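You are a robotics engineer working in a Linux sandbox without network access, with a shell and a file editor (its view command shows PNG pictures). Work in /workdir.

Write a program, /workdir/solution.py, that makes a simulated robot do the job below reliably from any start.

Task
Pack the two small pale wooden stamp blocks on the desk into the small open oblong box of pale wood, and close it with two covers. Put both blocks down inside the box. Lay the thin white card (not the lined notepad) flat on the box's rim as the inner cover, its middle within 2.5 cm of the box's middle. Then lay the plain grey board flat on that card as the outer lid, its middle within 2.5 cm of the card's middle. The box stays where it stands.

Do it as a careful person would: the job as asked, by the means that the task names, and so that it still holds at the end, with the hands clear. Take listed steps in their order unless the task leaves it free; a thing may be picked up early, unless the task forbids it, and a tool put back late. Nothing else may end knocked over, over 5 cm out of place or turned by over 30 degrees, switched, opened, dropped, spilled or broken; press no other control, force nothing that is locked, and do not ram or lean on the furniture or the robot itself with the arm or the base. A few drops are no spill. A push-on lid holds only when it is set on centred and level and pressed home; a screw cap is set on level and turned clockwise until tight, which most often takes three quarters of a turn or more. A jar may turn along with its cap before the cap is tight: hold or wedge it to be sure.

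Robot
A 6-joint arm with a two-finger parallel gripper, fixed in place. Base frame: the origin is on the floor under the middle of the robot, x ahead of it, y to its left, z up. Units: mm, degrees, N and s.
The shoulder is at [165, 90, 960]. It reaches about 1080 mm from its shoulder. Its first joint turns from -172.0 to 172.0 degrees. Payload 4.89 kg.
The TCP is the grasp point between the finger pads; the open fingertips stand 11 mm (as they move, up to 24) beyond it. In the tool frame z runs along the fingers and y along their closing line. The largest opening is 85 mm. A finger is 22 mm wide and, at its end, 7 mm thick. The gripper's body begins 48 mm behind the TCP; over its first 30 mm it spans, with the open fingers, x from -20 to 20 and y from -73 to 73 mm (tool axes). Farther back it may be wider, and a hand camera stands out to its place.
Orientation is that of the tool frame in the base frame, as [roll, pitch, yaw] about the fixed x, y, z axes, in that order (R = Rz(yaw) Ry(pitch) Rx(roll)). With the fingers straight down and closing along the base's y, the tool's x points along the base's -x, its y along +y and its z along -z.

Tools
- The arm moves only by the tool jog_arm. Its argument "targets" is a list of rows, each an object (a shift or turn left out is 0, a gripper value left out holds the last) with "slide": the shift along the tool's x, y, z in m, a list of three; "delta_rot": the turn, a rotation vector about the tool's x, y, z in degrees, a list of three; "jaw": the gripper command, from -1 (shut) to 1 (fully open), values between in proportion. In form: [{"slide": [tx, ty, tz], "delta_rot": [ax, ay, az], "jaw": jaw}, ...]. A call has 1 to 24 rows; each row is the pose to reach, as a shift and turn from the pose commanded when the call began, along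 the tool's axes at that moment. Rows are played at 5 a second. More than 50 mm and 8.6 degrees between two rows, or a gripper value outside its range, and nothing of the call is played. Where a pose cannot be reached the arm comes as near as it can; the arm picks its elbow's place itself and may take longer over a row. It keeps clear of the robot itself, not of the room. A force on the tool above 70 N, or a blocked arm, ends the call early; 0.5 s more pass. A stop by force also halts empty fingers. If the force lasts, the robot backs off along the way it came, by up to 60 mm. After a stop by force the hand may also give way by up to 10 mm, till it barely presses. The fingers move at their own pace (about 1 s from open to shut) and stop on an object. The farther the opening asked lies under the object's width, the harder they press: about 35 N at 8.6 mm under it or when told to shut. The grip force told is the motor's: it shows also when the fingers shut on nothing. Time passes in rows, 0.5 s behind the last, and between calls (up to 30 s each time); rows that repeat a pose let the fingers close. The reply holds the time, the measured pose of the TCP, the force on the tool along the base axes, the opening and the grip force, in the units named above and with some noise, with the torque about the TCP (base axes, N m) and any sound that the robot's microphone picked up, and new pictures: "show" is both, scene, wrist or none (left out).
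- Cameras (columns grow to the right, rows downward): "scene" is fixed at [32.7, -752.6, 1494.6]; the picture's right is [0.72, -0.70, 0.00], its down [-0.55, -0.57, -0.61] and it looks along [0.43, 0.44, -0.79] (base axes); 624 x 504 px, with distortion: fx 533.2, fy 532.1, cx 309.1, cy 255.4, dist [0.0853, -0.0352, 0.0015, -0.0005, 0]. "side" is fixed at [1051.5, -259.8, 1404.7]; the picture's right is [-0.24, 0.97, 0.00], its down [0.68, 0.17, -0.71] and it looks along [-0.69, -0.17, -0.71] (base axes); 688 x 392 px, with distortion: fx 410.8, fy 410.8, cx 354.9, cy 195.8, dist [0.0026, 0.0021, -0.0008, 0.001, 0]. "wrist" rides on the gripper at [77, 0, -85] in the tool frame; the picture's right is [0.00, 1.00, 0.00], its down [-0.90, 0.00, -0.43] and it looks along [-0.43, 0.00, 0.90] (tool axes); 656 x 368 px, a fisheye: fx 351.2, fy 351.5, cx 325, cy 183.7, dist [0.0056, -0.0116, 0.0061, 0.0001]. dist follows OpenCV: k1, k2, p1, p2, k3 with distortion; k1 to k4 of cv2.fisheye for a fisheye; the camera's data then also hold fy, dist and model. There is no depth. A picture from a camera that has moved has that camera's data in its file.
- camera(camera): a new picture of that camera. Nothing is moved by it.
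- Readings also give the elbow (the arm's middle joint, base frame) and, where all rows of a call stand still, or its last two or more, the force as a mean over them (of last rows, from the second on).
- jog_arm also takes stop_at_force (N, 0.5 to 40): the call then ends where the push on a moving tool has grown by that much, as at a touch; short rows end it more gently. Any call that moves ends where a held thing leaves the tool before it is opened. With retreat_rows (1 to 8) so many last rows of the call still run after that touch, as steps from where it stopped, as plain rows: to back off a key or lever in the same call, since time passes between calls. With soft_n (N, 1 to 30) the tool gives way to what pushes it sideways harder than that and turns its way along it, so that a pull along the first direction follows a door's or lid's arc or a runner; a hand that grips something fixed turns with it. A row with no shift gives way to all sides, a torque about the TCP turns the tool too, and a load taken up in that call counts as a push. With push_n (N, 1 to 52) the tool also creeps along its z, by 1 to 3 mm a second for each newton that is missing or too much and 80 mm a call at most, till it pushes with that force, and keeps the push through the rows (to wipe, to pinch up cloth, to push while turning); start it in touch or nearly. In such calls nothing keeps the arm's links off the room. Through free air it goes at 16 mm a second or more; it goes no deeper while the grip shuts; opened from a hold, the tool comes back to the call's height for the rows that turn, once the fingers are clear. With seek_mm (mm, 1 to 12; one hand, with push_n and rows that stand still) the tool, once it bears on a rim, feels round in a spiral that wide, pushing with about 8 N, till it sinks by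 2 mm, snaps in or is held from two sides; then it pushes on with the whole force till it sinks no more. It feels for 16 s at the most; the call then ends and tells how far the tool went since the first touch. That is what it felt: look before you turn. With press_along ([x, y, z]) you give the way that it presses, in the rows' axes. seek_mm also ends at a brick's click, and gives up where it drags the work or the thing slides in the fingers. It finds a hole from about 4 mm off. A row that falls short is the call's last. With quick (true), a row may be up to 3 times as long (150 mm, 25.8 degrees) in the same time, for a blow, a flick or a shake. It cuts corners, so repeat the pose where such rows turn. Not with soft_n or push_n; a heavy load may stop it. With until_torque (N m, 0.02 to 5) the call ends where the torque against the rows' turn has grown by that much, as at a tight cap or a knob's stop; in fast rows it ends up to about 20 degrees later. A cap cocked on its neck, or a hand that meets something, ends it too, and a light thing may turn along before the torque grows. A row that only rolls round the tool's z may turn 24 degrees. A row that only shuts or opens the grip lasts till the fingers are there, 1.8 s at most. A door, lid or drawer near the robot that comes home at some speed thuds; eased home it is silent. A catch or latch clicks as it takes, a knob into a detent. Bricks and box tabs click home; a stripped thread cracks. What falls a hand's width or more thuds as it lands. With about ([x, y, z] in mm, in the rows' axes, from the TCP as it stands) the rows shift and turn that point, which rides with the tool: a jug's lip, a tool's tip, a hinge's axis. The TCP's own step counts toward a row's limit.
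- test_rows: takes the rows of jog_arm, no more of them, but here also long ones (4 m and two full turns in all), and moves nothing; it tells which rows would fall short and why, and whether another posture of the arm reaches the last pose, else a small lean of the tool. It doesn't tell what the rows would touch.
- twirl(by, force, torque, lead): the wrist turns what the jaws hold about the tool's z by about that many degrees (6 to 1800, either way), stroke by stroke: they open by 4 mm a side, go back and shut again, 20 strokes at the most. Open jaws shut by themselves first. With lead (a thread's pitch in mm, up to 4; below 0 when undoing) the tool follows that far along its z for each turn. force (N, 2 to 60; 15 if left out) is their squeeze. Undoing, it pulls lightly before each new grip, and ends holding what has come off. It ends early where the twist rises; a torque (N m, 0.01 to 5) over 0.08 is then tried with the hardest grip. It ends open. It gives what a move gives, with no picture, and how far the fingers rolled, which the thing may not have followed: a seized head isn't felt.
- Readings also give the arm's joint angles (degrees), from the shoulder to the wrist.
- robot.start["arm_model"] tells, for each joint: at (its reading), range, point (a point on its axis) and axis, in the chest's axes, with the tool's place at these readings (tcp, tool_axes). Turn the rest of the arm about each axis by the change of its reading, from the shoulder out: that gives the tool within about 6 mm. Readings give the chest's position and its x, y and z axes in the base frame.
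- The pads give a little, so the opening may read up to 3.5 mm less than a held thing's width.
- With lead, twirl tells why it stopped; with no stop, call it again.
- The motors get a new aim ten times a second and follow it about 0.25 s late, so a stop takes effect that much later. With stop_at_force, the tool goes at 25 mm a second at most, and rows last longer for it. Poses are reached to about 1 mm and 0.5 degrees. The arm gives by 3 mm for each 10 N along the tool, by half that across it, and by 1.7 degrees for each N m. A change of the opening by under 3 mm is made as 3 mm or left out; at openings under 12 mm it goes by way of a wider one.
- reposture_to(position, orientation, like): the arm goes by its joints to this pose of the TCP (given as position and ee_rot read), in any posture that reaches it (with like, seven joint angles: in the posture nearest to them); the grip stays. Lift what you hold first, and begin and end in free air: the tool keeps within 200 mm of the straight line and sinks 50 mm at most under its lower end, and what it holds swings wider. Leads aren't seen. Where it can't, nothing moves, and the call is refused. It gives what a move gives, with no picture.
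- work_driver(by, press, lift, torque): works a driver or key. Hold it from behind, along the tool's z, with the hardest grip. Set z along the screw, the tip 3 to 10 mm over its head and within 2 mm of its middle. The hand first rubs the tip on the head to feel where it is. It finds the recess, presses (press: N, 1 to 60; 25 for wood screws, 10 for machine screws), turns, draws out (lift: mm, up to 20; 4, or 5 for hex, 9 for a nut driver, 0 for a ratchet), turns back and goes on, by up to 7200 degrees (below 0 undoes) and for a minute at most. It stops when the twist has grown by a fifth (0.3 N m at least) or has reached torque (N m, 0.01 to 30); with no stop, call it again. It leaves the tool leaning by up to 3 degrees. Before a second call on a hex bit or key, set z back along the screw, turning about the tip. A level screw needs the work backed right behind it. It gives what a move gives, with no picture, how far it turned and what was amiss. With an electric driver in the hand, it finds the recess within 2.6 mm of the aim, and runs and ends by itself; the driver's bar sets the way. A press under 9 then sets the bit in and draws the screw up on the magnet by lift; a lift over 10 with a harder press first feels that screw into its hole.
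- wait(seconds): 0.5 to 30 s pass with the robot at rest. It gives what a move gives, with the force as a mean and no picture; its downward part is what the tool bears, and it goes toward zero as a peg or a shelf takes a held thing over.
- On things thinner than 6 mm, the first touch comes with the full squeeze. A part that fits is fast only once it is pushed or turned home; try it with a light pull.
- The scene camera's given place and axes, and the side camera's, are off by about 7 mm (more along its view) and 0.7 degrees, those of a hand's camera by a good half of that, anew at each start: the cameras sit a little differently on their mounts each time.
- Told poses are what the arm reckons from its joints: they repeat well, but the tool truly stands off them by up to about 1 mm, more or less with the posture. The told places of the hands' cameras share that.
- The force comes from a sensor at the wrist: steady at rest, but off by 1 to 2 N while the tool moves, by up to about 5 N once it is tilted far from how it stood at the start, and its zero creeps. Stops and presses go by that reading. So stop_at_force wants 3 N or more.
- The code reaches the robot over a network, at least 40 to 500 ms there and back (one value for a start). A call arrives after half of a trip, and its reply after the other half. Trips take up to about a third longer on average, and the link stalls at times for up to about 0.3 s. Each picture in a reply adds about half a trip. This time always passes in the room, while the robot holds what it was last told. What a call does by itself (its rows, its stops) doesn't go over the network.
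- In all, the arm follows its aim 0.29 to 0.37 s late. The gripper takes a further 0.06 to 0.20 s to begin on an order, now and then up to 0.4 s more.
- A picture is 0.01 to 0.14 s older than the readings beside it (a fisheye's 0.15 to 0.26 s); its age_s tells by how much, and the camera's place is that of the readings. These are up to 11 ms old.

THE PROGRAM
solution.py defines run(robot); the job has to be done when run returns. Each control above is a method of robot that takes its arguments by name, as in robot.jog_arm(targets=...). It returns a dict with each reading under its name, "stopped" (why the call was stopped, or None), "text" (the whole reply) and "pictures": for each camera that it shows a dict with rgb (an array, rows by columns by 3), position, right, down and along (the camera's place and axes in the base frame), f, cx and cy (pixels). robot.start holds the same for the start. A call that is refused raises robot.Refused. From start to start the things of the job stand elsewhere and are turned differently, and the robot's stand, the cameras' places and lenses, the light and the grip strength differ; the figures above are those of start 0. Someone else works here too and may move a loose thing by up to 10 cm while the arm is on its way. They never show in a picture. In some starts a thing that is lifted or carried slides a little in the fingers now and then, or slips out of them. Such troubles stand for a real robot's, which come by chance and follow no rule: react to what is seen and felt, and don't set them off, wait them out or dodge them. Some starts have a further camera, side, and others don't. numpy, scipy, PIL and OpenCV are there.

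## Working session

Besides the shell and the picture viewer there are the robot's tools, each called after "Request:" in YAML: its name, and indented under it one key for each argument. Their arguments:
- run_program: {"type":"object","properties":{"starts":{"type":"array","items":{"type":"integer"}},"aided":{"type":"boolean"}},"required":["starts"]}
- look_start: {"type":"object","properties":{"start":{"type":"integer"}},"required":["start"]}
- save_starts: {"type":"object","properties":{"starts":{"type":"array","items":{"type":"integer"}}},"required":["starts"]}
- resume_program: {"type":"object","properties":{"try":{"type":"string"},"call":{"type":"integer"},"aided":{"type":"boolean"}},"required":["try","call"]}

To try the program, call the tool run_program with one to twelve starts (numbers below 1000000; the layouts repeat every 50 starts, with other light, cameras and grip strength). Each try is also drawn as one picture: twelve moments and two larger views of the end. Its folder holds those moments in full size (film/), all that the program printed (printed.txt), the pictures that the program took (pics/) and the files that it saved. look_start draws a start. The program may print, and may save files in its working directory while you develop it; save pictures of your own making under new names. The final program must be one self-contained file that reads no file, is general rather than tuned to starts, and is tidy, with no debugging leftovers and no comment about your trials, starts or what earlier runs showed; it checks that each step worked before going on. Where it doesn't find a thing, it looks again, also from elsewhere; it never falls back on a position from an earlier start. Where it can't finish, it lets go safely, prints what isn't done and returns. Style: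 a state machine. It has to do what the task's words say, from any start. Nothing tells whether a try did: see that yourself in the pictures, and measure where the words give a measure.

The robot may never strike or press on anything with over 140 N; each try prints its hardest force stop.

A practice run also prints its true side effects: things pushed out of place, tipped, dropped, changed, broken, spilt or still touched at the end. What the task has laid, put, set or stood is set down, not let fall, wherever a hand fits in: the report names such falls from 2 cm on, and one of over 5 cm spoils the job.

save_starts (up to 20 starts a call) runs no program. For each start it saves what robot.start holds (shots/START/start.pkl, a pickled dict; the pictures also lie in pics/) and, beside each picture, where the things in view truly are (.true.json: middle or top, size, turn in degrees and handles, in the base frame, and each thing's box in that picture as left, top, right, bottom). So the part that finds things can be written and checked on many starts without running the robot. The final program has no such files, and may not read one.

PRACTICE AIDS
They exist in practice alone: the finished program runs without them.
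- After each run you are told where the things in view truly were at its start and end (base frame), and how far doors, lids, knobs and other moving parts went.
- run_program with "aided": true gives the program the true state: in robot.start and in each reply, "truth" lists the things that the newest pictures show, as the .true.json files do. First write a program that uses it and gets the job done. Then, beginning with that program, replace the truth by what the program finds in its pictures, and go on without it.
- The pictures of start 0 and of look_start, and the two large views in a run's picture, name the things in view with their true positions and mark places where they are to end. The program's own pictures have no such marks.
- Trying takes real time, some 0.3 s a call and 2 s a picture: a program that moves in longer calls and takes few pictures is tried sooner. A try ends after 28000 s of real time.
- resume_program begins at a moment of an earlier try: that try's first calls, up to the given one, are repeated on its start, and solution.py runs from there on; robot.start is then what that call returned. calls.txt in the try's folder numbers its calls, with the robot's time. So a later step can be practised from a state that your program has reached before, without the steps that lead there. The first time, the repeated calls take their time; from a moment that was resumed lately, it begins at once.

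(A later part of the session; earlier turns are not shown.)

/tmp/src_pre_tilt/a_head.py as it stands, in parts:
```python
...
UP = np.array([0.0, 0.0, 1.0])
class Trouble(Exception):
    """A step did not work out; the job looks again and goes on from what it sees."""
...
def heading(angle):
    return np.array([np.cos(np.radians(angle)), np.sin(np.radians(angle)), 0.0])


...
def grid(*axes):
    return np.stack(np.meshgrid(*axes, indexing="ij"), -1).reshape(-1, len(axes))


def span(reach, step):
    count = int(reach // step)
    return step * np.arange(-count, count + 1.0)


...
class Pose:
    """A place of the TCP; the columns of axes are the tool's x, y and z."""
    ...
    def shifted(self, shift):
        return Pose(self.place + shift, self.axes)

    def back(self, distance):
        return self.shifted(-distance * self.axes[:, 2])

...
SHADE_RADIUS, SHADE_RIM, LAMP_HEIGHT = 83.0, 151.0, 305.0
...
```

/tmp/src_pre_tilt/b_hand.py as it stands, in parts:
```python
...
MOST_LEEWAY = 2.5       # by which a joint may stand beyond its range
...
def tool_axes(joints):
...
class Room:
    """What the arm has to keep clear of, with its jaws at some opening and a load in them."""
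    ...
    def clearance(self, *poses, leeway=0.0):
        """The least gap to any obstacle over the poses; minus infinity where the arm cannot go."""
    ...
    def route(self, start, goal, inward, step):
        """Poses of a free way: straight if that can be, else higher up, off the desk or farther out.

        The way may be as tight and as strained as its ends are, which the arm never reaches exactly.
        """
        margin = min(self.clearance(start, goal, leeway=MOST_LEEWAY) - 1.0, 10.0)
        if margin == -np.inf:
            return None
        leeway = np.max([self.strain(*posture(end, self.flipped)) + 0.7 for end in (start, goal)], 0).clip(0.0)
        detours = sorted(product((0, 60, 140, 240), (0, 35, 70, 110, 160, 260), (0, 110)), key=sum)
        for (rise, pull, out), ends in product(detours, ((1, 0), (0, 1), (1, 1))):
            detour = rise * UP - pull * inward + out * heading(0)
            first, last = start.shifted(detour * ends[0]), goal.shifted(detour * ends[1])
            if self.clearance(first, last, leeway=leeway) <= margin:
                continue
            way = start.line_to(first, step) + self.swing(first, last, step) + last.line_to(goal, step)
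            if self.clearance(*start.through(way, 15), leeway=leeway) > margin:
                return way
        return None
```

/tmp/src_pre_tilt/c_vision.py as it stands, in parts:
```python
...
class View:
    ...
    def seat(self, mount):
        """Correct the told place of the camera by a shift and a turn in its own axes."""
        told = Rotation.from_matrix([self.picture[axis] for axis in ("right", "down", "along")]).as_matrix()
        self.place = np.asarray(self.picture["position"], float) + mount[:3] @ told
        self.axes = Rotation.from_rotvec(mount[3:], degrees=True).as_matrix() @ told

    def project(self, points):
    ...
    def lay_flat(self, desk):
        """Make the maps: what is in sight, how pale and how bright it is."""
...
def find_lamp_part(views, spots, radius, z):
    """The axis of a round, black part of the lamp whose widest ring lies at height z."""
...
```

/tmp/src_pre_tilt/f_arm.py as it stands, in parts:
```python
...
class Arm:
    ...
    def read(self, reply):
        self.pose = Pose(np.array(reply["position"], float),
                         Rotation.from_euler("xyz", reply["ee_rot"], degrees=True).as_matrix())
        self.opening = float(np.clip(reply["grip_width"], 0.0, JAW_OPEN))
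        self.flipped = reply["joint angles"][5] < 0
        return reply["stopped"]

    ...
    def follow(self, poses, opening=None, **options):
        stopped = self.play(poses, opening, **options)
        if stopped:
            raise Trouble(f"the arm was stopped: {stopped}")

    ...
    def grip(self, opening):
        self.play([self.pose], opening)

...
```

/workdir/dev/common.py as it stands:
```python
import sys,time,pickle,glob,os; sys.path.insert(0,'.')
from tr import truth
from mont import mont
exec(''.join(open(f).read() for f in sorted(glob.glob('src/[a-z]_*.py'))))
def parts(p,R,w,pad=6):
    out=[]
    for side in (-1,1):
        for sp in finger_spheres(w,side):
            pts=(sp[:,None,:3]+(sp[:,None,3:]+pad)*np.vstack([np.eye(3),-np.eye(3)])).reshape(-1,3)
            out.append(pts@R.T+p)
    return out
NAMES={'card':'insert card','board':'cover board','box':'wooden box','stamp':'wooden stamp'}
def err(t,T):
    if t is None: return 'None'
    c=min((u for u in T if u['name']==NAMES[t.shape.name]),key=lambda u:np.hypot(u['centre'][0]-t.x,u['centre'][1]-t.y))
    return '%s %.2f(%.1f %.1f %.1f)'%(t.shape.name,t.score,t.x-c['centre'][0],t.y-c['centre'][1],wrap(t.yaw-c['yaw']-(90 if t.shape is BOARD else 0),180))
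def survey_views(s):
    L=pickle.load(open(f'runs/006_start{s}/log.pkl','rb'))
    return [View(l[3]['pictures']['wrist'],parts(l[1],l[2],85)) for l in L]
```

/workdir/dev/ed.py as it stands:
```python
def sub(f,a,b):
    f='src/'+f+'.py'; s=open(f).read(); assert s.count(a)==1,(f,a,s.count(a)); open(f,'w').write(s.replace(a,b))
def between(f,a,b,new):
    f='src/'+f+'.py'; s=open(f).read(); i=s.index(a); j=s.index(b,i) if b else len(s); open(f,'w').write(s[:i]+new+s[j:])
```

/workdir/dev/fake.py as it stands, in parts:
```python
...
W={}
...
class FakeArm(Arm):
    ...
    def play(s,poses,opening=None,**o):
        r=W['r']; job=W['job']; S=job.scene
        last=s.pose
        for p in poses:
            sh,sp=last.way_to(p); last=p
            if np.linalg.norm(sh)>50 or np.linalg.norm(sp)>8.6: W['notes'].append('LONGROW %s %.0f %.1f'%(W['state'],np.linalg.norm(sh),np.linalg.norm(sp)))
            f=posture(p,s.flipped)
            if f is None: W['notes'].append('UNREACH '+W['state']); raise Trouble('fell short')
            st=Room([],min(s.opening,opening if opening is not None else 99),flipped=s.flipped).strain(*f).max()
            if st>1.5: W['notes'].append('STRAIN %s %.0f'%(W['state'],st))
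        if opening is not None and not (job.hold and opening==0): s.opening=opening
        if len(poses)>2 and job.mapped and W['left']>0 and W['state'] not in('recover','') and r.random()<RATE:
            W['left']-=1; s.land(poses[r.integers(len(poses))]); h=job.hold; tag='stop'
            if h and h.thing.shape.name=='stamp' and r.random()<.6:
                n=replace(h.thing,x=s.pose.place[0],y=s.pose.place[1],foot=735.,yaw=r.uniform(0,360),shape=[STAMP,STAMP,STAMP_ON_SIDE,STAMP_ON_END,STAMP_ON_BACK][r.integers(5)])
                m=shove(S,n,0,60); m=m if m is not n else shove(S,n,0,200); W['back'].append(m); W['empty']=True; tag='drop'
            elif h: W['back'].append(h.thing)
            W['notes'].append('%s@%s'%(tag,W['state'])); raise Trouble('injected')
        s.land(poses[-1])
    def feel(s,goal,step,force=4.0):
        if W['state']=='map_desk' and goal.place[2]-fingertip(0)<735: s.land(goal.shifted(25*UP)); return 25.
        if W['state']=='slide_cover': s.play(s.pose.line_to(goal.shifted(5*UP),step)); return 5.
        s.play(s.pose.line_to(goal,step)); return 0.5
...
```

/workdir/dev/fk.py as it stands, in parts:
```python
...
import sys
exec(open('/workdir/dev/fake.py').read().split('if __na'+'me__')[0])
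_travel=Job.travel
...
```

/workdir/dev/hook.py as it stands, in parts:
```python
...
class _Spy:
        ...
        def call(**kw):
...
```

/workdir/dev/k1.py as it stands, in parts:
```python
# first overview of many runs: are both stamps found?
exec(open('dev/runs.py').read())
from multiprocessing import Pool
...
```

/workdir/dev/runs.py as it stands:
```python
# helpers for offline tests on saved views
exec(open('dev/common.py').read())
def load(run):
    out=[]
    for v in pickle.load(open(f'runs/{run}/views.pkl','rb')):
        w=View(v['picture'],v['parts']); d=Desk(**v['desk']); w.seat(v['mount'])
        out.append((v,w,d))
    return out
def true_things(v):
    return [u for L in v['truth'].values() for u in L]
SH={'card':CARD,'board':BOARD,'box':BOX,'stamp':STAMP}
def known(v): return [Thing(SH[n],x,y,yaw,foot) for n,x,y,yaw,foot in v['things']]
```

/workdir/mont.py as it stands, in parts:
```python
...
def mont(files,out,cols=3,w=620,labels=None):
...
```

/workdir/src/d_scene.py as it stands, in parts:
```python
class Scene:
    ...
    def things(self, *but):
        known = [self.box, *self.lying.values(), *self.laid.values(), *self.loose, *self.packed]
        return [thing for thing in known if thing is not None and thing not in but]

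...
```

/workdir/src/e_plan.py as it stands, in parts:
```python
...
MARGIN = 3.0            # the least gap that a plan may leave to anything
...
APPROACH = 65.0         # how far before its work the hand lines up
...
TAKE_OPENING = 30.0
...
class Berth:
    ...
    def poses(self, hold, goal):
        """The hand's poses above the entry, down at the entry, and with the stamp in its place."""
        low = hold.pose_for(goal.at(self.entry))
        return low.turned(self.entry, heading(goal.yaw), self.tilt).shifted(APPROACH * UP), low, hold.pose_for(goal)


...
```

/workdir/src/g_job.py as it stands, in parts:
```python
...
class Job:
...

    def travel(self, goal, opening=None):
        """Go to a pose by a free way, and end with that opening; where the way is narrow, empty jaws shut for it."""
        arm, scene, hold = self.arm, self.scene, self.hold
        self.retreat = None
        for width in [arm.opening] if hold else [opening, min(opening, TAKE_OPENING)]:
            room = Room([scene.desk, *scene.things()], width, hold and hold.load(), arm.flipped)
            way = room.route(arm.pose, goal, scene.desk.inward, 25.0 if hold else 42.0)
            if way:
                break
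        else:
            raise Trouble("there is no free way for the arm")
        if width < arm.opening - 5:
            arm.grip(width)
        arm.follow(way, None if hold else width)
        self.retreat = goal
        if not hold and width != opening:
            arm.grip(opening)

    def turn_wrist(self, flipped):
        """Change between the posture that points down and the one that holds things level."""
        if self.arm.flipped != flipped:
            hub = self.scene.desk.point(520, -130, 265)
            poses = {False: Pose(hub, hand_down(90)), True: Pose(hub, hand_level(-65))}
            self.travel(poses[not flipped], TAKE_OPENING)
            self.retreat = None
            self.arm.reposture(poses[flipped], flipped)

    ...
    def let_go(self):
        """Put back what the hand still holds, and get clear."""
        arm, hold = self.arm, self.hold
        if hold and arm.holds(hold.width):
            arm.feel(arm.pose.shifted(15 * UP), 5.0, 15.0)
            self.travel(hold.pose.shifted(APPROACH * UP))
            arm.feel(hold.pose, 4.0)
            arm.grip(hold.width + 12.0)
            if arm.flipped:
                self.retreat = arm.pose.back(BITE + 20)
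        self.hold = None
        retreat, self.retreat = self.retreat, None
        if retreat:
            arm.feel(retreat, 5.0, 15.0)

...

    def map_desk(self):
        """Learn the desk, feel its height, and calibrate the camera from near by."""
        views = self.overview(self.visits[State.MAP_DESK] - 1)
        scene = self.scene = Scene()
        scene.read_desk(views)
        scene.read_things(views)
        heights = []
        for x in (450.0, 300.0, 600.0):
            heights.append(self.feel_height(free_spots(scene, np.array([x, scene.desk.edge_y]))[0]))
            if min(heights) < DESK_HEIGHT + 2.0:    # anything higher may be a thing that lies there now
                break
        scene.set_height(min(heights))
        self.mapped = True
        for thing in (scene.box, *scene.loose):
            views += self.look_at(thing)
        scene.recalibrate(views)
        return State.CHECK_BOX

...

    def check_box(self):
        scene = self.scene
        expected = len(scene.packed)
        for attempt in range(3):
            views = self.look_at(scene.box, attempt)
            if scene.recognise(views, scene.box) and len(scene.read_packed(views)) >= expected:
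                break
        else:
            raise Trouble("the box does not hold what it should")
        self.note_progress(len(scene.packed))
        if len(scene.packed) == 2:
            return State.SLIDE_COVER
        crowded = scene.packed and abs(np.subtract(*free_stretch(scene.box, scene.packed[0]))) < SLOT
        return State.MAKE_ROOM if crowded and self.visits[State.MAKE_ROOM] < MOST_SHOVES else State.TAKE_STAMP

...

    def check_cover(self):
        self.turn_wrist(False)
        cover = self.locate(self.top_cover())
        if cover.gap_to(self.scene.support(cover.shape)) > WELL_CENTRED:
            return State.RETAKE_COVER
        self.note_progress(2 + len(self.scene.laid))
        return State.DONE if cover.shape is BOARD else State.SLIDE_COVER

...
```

```bash
cd /workdir && sed -n '/== take_stamp call 136/,/== check_box call 169/p' runs/024_start122/log.txt | grep -v '      |' | cut -c1-150 | head -30; python3 - <<'EOF'
import pickle,numpy as np,sys
exec(open('dev/runs.py').read())
for v,w,d in load('024_start122'):
    if v['state'] in('survey','map_desk','check_box','check_cover'):
        try: w.lay_flat(d)
        except Exception: continue
        if d.shade is None: continue
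        a=find_lamp_part([w],d.shade+grid(span(24,8),span(24,8)),SHADE_RADIUS,d.z+SHADE_RIM) if v['state']=='survey' else None
        if a is not None: print(v['call'],(a-d.shade).round(),end='; ')
EOF
```

```text
== take_stamp call 136 t 421.8
   #137 jog n24  t429 p[584.1, -683.5, 974.0] F[0.2, -0.2, 0.4] w85.2 q[-61, 58, 27, 85, 90, 118] 
   #138 jog n4  t430 p[583.7, -735.8, 867.7] F[0.4, -0.4, 0.2] w85.2 q[-63, 70, 18, 89, 89, 117] 
   #139 camera
  recognise stamp stamp@(555,-811,735,y54) s0.97 e(-1.9 -0.3 -1.0)
   #140 jog n16  t435 p[555.0, -795.5, 871.2] F[0.3, -1.0, -0.1] w85.2 q[-63, 61, 43, 127, 100, 24] 
   #141 camera
  recognise stamp stamp@(557,-813,735,y55) s0.97 e(0.4 -1.8 -0.4)
   plan_stamp Pinch(quarter=1, lean=14, shift=0.0, skew=0, play=16, tumble=False)
   plan_stamp ('TILT', 0.0)
   #142 jog n2  t437 p[555.0, -795.5, 871.2] F[0.4, -0.8, -0.4] w64.0 q[-63, 61, 43, 127, 100, 24] 
   #143 jog n11  t440 p[542.8, -802.5, 830.1] F[0.6, -0.5, 0.4] w64.0 q[-69, 66, 35, 114, 82, -33] 
   #144 camera
  confirm stamp True
   #145 jog n2  t442 p[545.9, -804.5, 815.1] F[0.1, -0.5, 0.0] w64.0 q[-69, 68, 33, 114, 82, -33] 
   #146 jog n14 {'stop_at_force': 4.0} t445 p[555.4, -811.3, 766.3] F[0.4, -0.4, 0.2] w64.0 q[-68, 74, 29, 115, 82, -32] 
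   #147 jog n2  t448 p[555.4, -811.3, 766.6] F[0.4, -0.5, 0.7] w48.0 q[-68, 74, 29, 115, 82, -32] 
      truth wooden stamp ([556.0, -812.0, 747.0], -126.0, 0)
   #148 jog n8  t450 p[542.9, -802.5, 830.1] F[0.7, -0.4, -0.6] w48.0 q[-69, 67, 34, 113, 82, -33] 
== put_stamp call 148 t 450.1
   #149 jog n14  t454 p[417.4, -573.6, 830.8] F[0.9, -0.3, -0.4] w48.0 q[-74, 33, 96, 132, 76, -78] 
   #150 jog n24 {'stop_at_force': 3.0} t459 p[417.3, -574.1, 774.8] F[0.8, 0.1, 0.1] w48.0 q[-74, 39, 97, 138, 76, -78] 
   #151 jog n5 {'stop_at_force': 3.0} t461 p[418.2, -573.6, 766.6] F[0.9, -0.1, 0.6] w48.0 q[-74, 40, 97, 139, 76, -78] stopped in row 5: the force on
   #152 jog n2  t462 p[418.2, -573.6, 766.7] F[0.9, 0.2, 0.5] w52.8 q[-74, 40, 97, 139, 76, -78] 
   #153 jog n12  t466 p[417.1, -573.9, 831.5] F[0.5, -0.2, -0.3] w52.8 q[-74, 34, 95, 131, 76, -78] 
== take_stamp call 153 t 465.6
   #154 jog n16  t470 p[420.7, -605.2, 867.6] F[0.4, -0.1, -0.3] w84.8 q[-70, 36, 83, 119, 89, 20] 
   #155 camera
  recognise stamp stamp@(420,-575,735,y94) s1.00 e(1.1 -1.6 0.4)
   plan_stamp Pinch(quarter=0, lean=-20, shift=0.0, skew=0, play=16, tumble=False)
73 [ 8. 12.]; 75 [-3.  5.]; 77 [2. 8.]; 79 [ 4. 10.]; 94 [ 3. 10.]; 96 [ 1. 10.]; 98 [ 4. 11.]; 100 [ 3. 11.]; 108 [ 8. 10.]; 110 [3. 8.]; 114 [ 3. 11.]; 126 [-34.  21.]; 128 [ 4. 10.]; 130 [ 2. 10.]; 132 [ 8. 13.]; 
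```

```bash
cd /workdir && export OMP_NUM_THREADS=1; ls runs/024_start122/pics | grep -c true; python3 - <<'EOF'
exec(open('dev/runs.py').read())
print([(v['call'],v['state'][:6]) for v,w,d in load('024_start122')][:14])
for l in open('runs/024_start122/log.txt'):
    if l.startswith('   #') and 13<int(l.split()[0][1:])<24: print(l[:130].rstrip())
EOF
cat > dev/lamp.py <<'EOF'
# lamp.py run call...: draw the believed rim of the shade into the views
exec(open('dev/runs.py').read())
ims=[];lab=[]; V=load(sys.argv[1]); D=V[-1][2]
for v,w,d in V:
    if str(v['call']) in sys.argv[2:]:
        w.seat(V[-1][0]['mount']); im=np.ascontiguousarray(np.asarray(v['picture']['rgb'])[...,::-1])
        for p in w.project(np.array([[*D.shade,D.z+SHADE_RIM]+83*heading(a) for a in range(0,360,6)])): cv2.circle(im,tuple(p.round().astype(int).tolist()),1,(0,255,0),-1)
        ims.append(im); lab.append('#%d'%v['call'])
mont(ims,'v/a.png',2,520,lab)
EOF
python3 dev/lamp.py 024_start122 19 44 52 60
```

```text
0
[(4, 'map_de'), (6, 'map_de'), (8, 'map_de'), (10, 'map_de'), (17, 'map_de'), (19, 'map_de'), (21, 'map_de'), (23, 'check_'), (25, 'take_s'), (28, 'take_s'), (35, 'put_st'), (44, 'check_'), (52, 'check_'), (60, 'check_')]
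   #14 jog n24 {'stop_at_force': 4.0} t58 p[319.8, -473.4, 759.4] F[0.3, -0.6, 0.5] w0.0 q[-75, 29, 117, 147, 90, 14] stopped in r
   #15 jog n5  t60 p[320.1, -474.3, 824.1] F[-0.2, 0.1, -0.6] w0.0 q[-75, 22, 115, 137, 90, 14]
   #16 jog n10  t64 p[546.8, -557.1, 919.5] F[0.0, 0.2, 0.0] w84.8 q[-59, 37, 72, 110, 89, -14]
   #17 camera
   #18 jog n7  t66 p[436.1, -452.7, 868.4] F[0.3, 0.1, 0.4] w84.8 q[-63, 22, 105, 127, 90, -18]
   #19 camera
   #20 jog n9  t69 p[289.2, -407.7, 868.1] F[0.6, -0.4, 0.0] w84.8 q[-77, 8, 125, 134, 90, 12]
   #21 camera
   #22 jog n11  t75 p[546.1, -557.8, 918.4] F[0.0, -0.2, -0.1] w84.8 q[-59, 37, 72, 110, 89, -14]
   #23 camera
```

View /workdir/v/a.png

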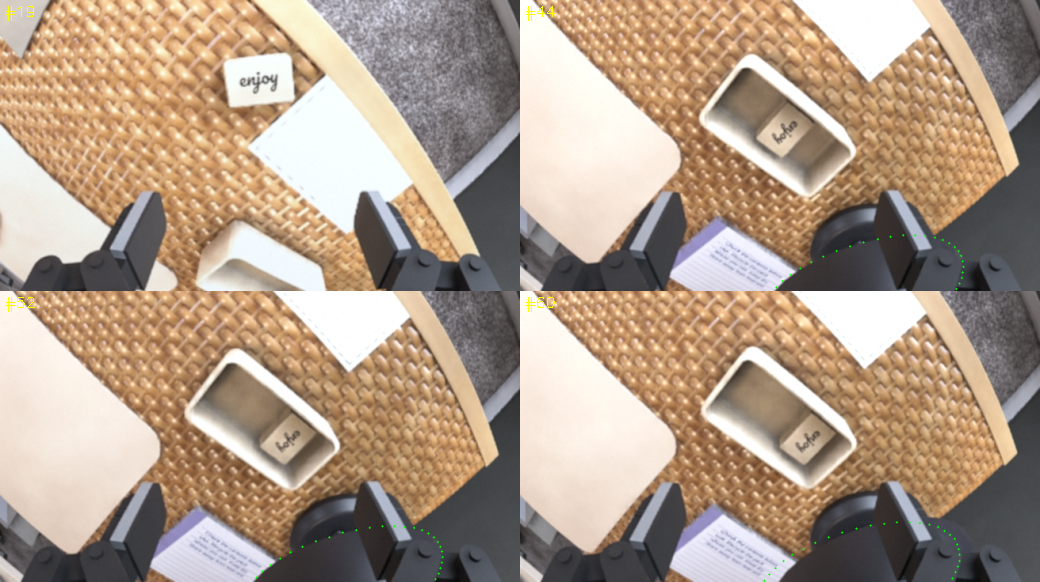

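```bash
cd /workdir && export OMP_NUM_THREADS=1; python3 - <<'EOF'
exec(open('dev/runs.py').read())
d=load('024_start122')[-1][2]
for tag,p,q in (('#56',[572.7,-570.6,779.0],[-55,47,95,173,97,29]),('#58',[555.0,-572.0,843.5],[-57,39,96,167,96,28])):
    P=Pose(np.array(p),tool_axes(np.array(q,float))); print(tag,[(w,round(Room([d],w).clearance(P,leeway=9),1)) for w in (0,30,60,85)])
EOF
cat > /tmp/e9.py <<'EOF'
exec(open('dev/ed.py').read())
between('g_job','    def travel(','    def turn_wrist(','''    def travel(self, goal, opening=None):
        """Go to a pose by a free way, and end with that opening; empty jaws change it only where they have room."""
        arm, scene, hold = self.arm, self.scene, self.hold
        self.retreat = None
        for width in [arm.opening] if hold else [opening, min(opening, TAKE_OPENING), arm.opening]:
            room = Room([scene.desk, *scene.things()], width, hold and hold.load(), arm.flipped)
            has_room = width == arm.opening or room.clearance(arm.pose, leeway=MOST_LEEWAY) > MARGIN
            way = has_room and room.route(arm.pose, goal, scene.desk.inward, 25.0 if hold else 42.0)
            if way:
                break
        else:
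            raise Trouble("there is no free way for the arm")
        if width < arm.opening - 5:
            arm.grip(width)
        arm.follow(way, None if hold else width)
        self.retreat = goal
        if not hold and width != opening:
            arm.grip(opening)

''')
sub('g_job','''            self.travel(hold.pose.shifted(APPROACH * UP))
            arm.feel(hold.pose, 4.0)
''','''            self.travel(hold.pose.shifted(APPROACH * UP) if arm.flipped else hold.pose.back(APPROACH))
            arm.feel(hold.pose, 4.0)
''')
between('b_hand','        margin = min(self.clearance(start, goal','        leeway = np.max','''        first_gap, last_gap = (self.clearance(end, leeway=MOST_LEEWAY) for end in (start, goal))
        if first_gap == -np.inf or last_gap < 0:
            return None
        margin = min(first_gap - 1.0, last_gap - 1.0, 10.0)
''')
s=open('dev/fake.py').read()
s=s.replace("""            if st>1.5:""","""            if job.mapped:
                ws=[s.opening]+([opening] if opening is not None and not job.hold and opening>0 else [])
                ws=ws if p is poses[0] or len(poses)<3 or opening is None or opening<s.opening else ws[-1:]
                lamp=replace(W['S'].desk,edge_y=-9999.)
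                c=min(Room([lamp],w,job.hold and job.hold.load(),s.flipped).clearance(p,leeway=99) for w in ws)
                if c<-5: W['notes'].append('LAMP %s %.0f'%(W['state'],c))
            if st>1.5:""")
open('dev/fake.py','w').write(s)
EOF
cp src/g_job.py /tmp/g_old.py; cp src/b_hand.py /tmp/b_old2.py; python3 /tmp/e9.py
(timeout 3000 python3 dev/fake.py 'list(range(0,40))+list(range(500,640))' 0.04 > /tmp/fake2.txt 2>&1 &) ; sleep 540; cut -c1-240 /tmp/fake2.txt
```

```text
#56 [(0, np.float64(16.3)), (30, np.float64(14.4)), (60, np.float64(11.7)), (85, np.float64(6.4))]
#58 [(0, np.float64(10.5)), (30, np.float64(5.4)), (60, np.float64(-6.0)), (85, np.float64(-12.7))]
513 FAIL drop@put_stamp !take_stamp:the hand cannot get at a stamp x9 stop@survey x2 | states 49 9s Not done: second stamp in the box, card on the box, board on the card.
542 FAIL stop@check_box !put_stamp:there is no free way for the arm !survey:there is no free way for the arm x9 | states 30 66s Not done: second stamp in the box, card on the box, board on the card.
549 FAIL stop@take_stamp x2 stop@put_stamp | states 34 6s Not done: second stamp in the box, card on the box, board on the card.
629 ok stop@map_desk stop@put_stamp LAMP recover -8 LAMP recover -11 LAMP recover -10 LAMP recover -6 stop@take_cover | states 33 6s 
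```

```bash
cd /workdir; cat /tmp/fake2.txt | tail -40; ls; wc -l src/*; ps aux | grep python | head
```

```text
513 FAIL drop@put_stamp !take_stamp:the hand cannot get at a stamp x9 stop@survey x2 | states 49 9s Not done: second stamp in the box, card on the box, board on the card.
542 FAIL stop@check_box !put_stamp:there is no free way for the arm !survey:there is no free way for the arm x9 | states 30 66s Not done: second stamp in the box, card on the box, board on the card.
549 FAIL stop@take_stamp x2 stop@put_stamp | states 34 6s Not done: second stamp in the box, card on the box, board on the card.
629 ok stop@map_desk stop@put_stamp LAMP recover -8 LAMP recover -11 LAMP recover -10 LAMP recover -6 stop@take_cover | states 33 6s 
177 of 180
build.sh
dev
mont.py
pics
runs
shots
solution.py
src
start0
tr.py
tr2.py
v
  262 src/a_head.py
  140 src/b_hand.py
  451 src/c_vision.py
  155 src/d_scene.py
  359 src/e_plan.py
   74 src/f_arm.py
  356 src/g_job.py
 1797 total
agent    18091  0.0  0.0   4320  2676 ?        S    21:11   0:00 grep python
```

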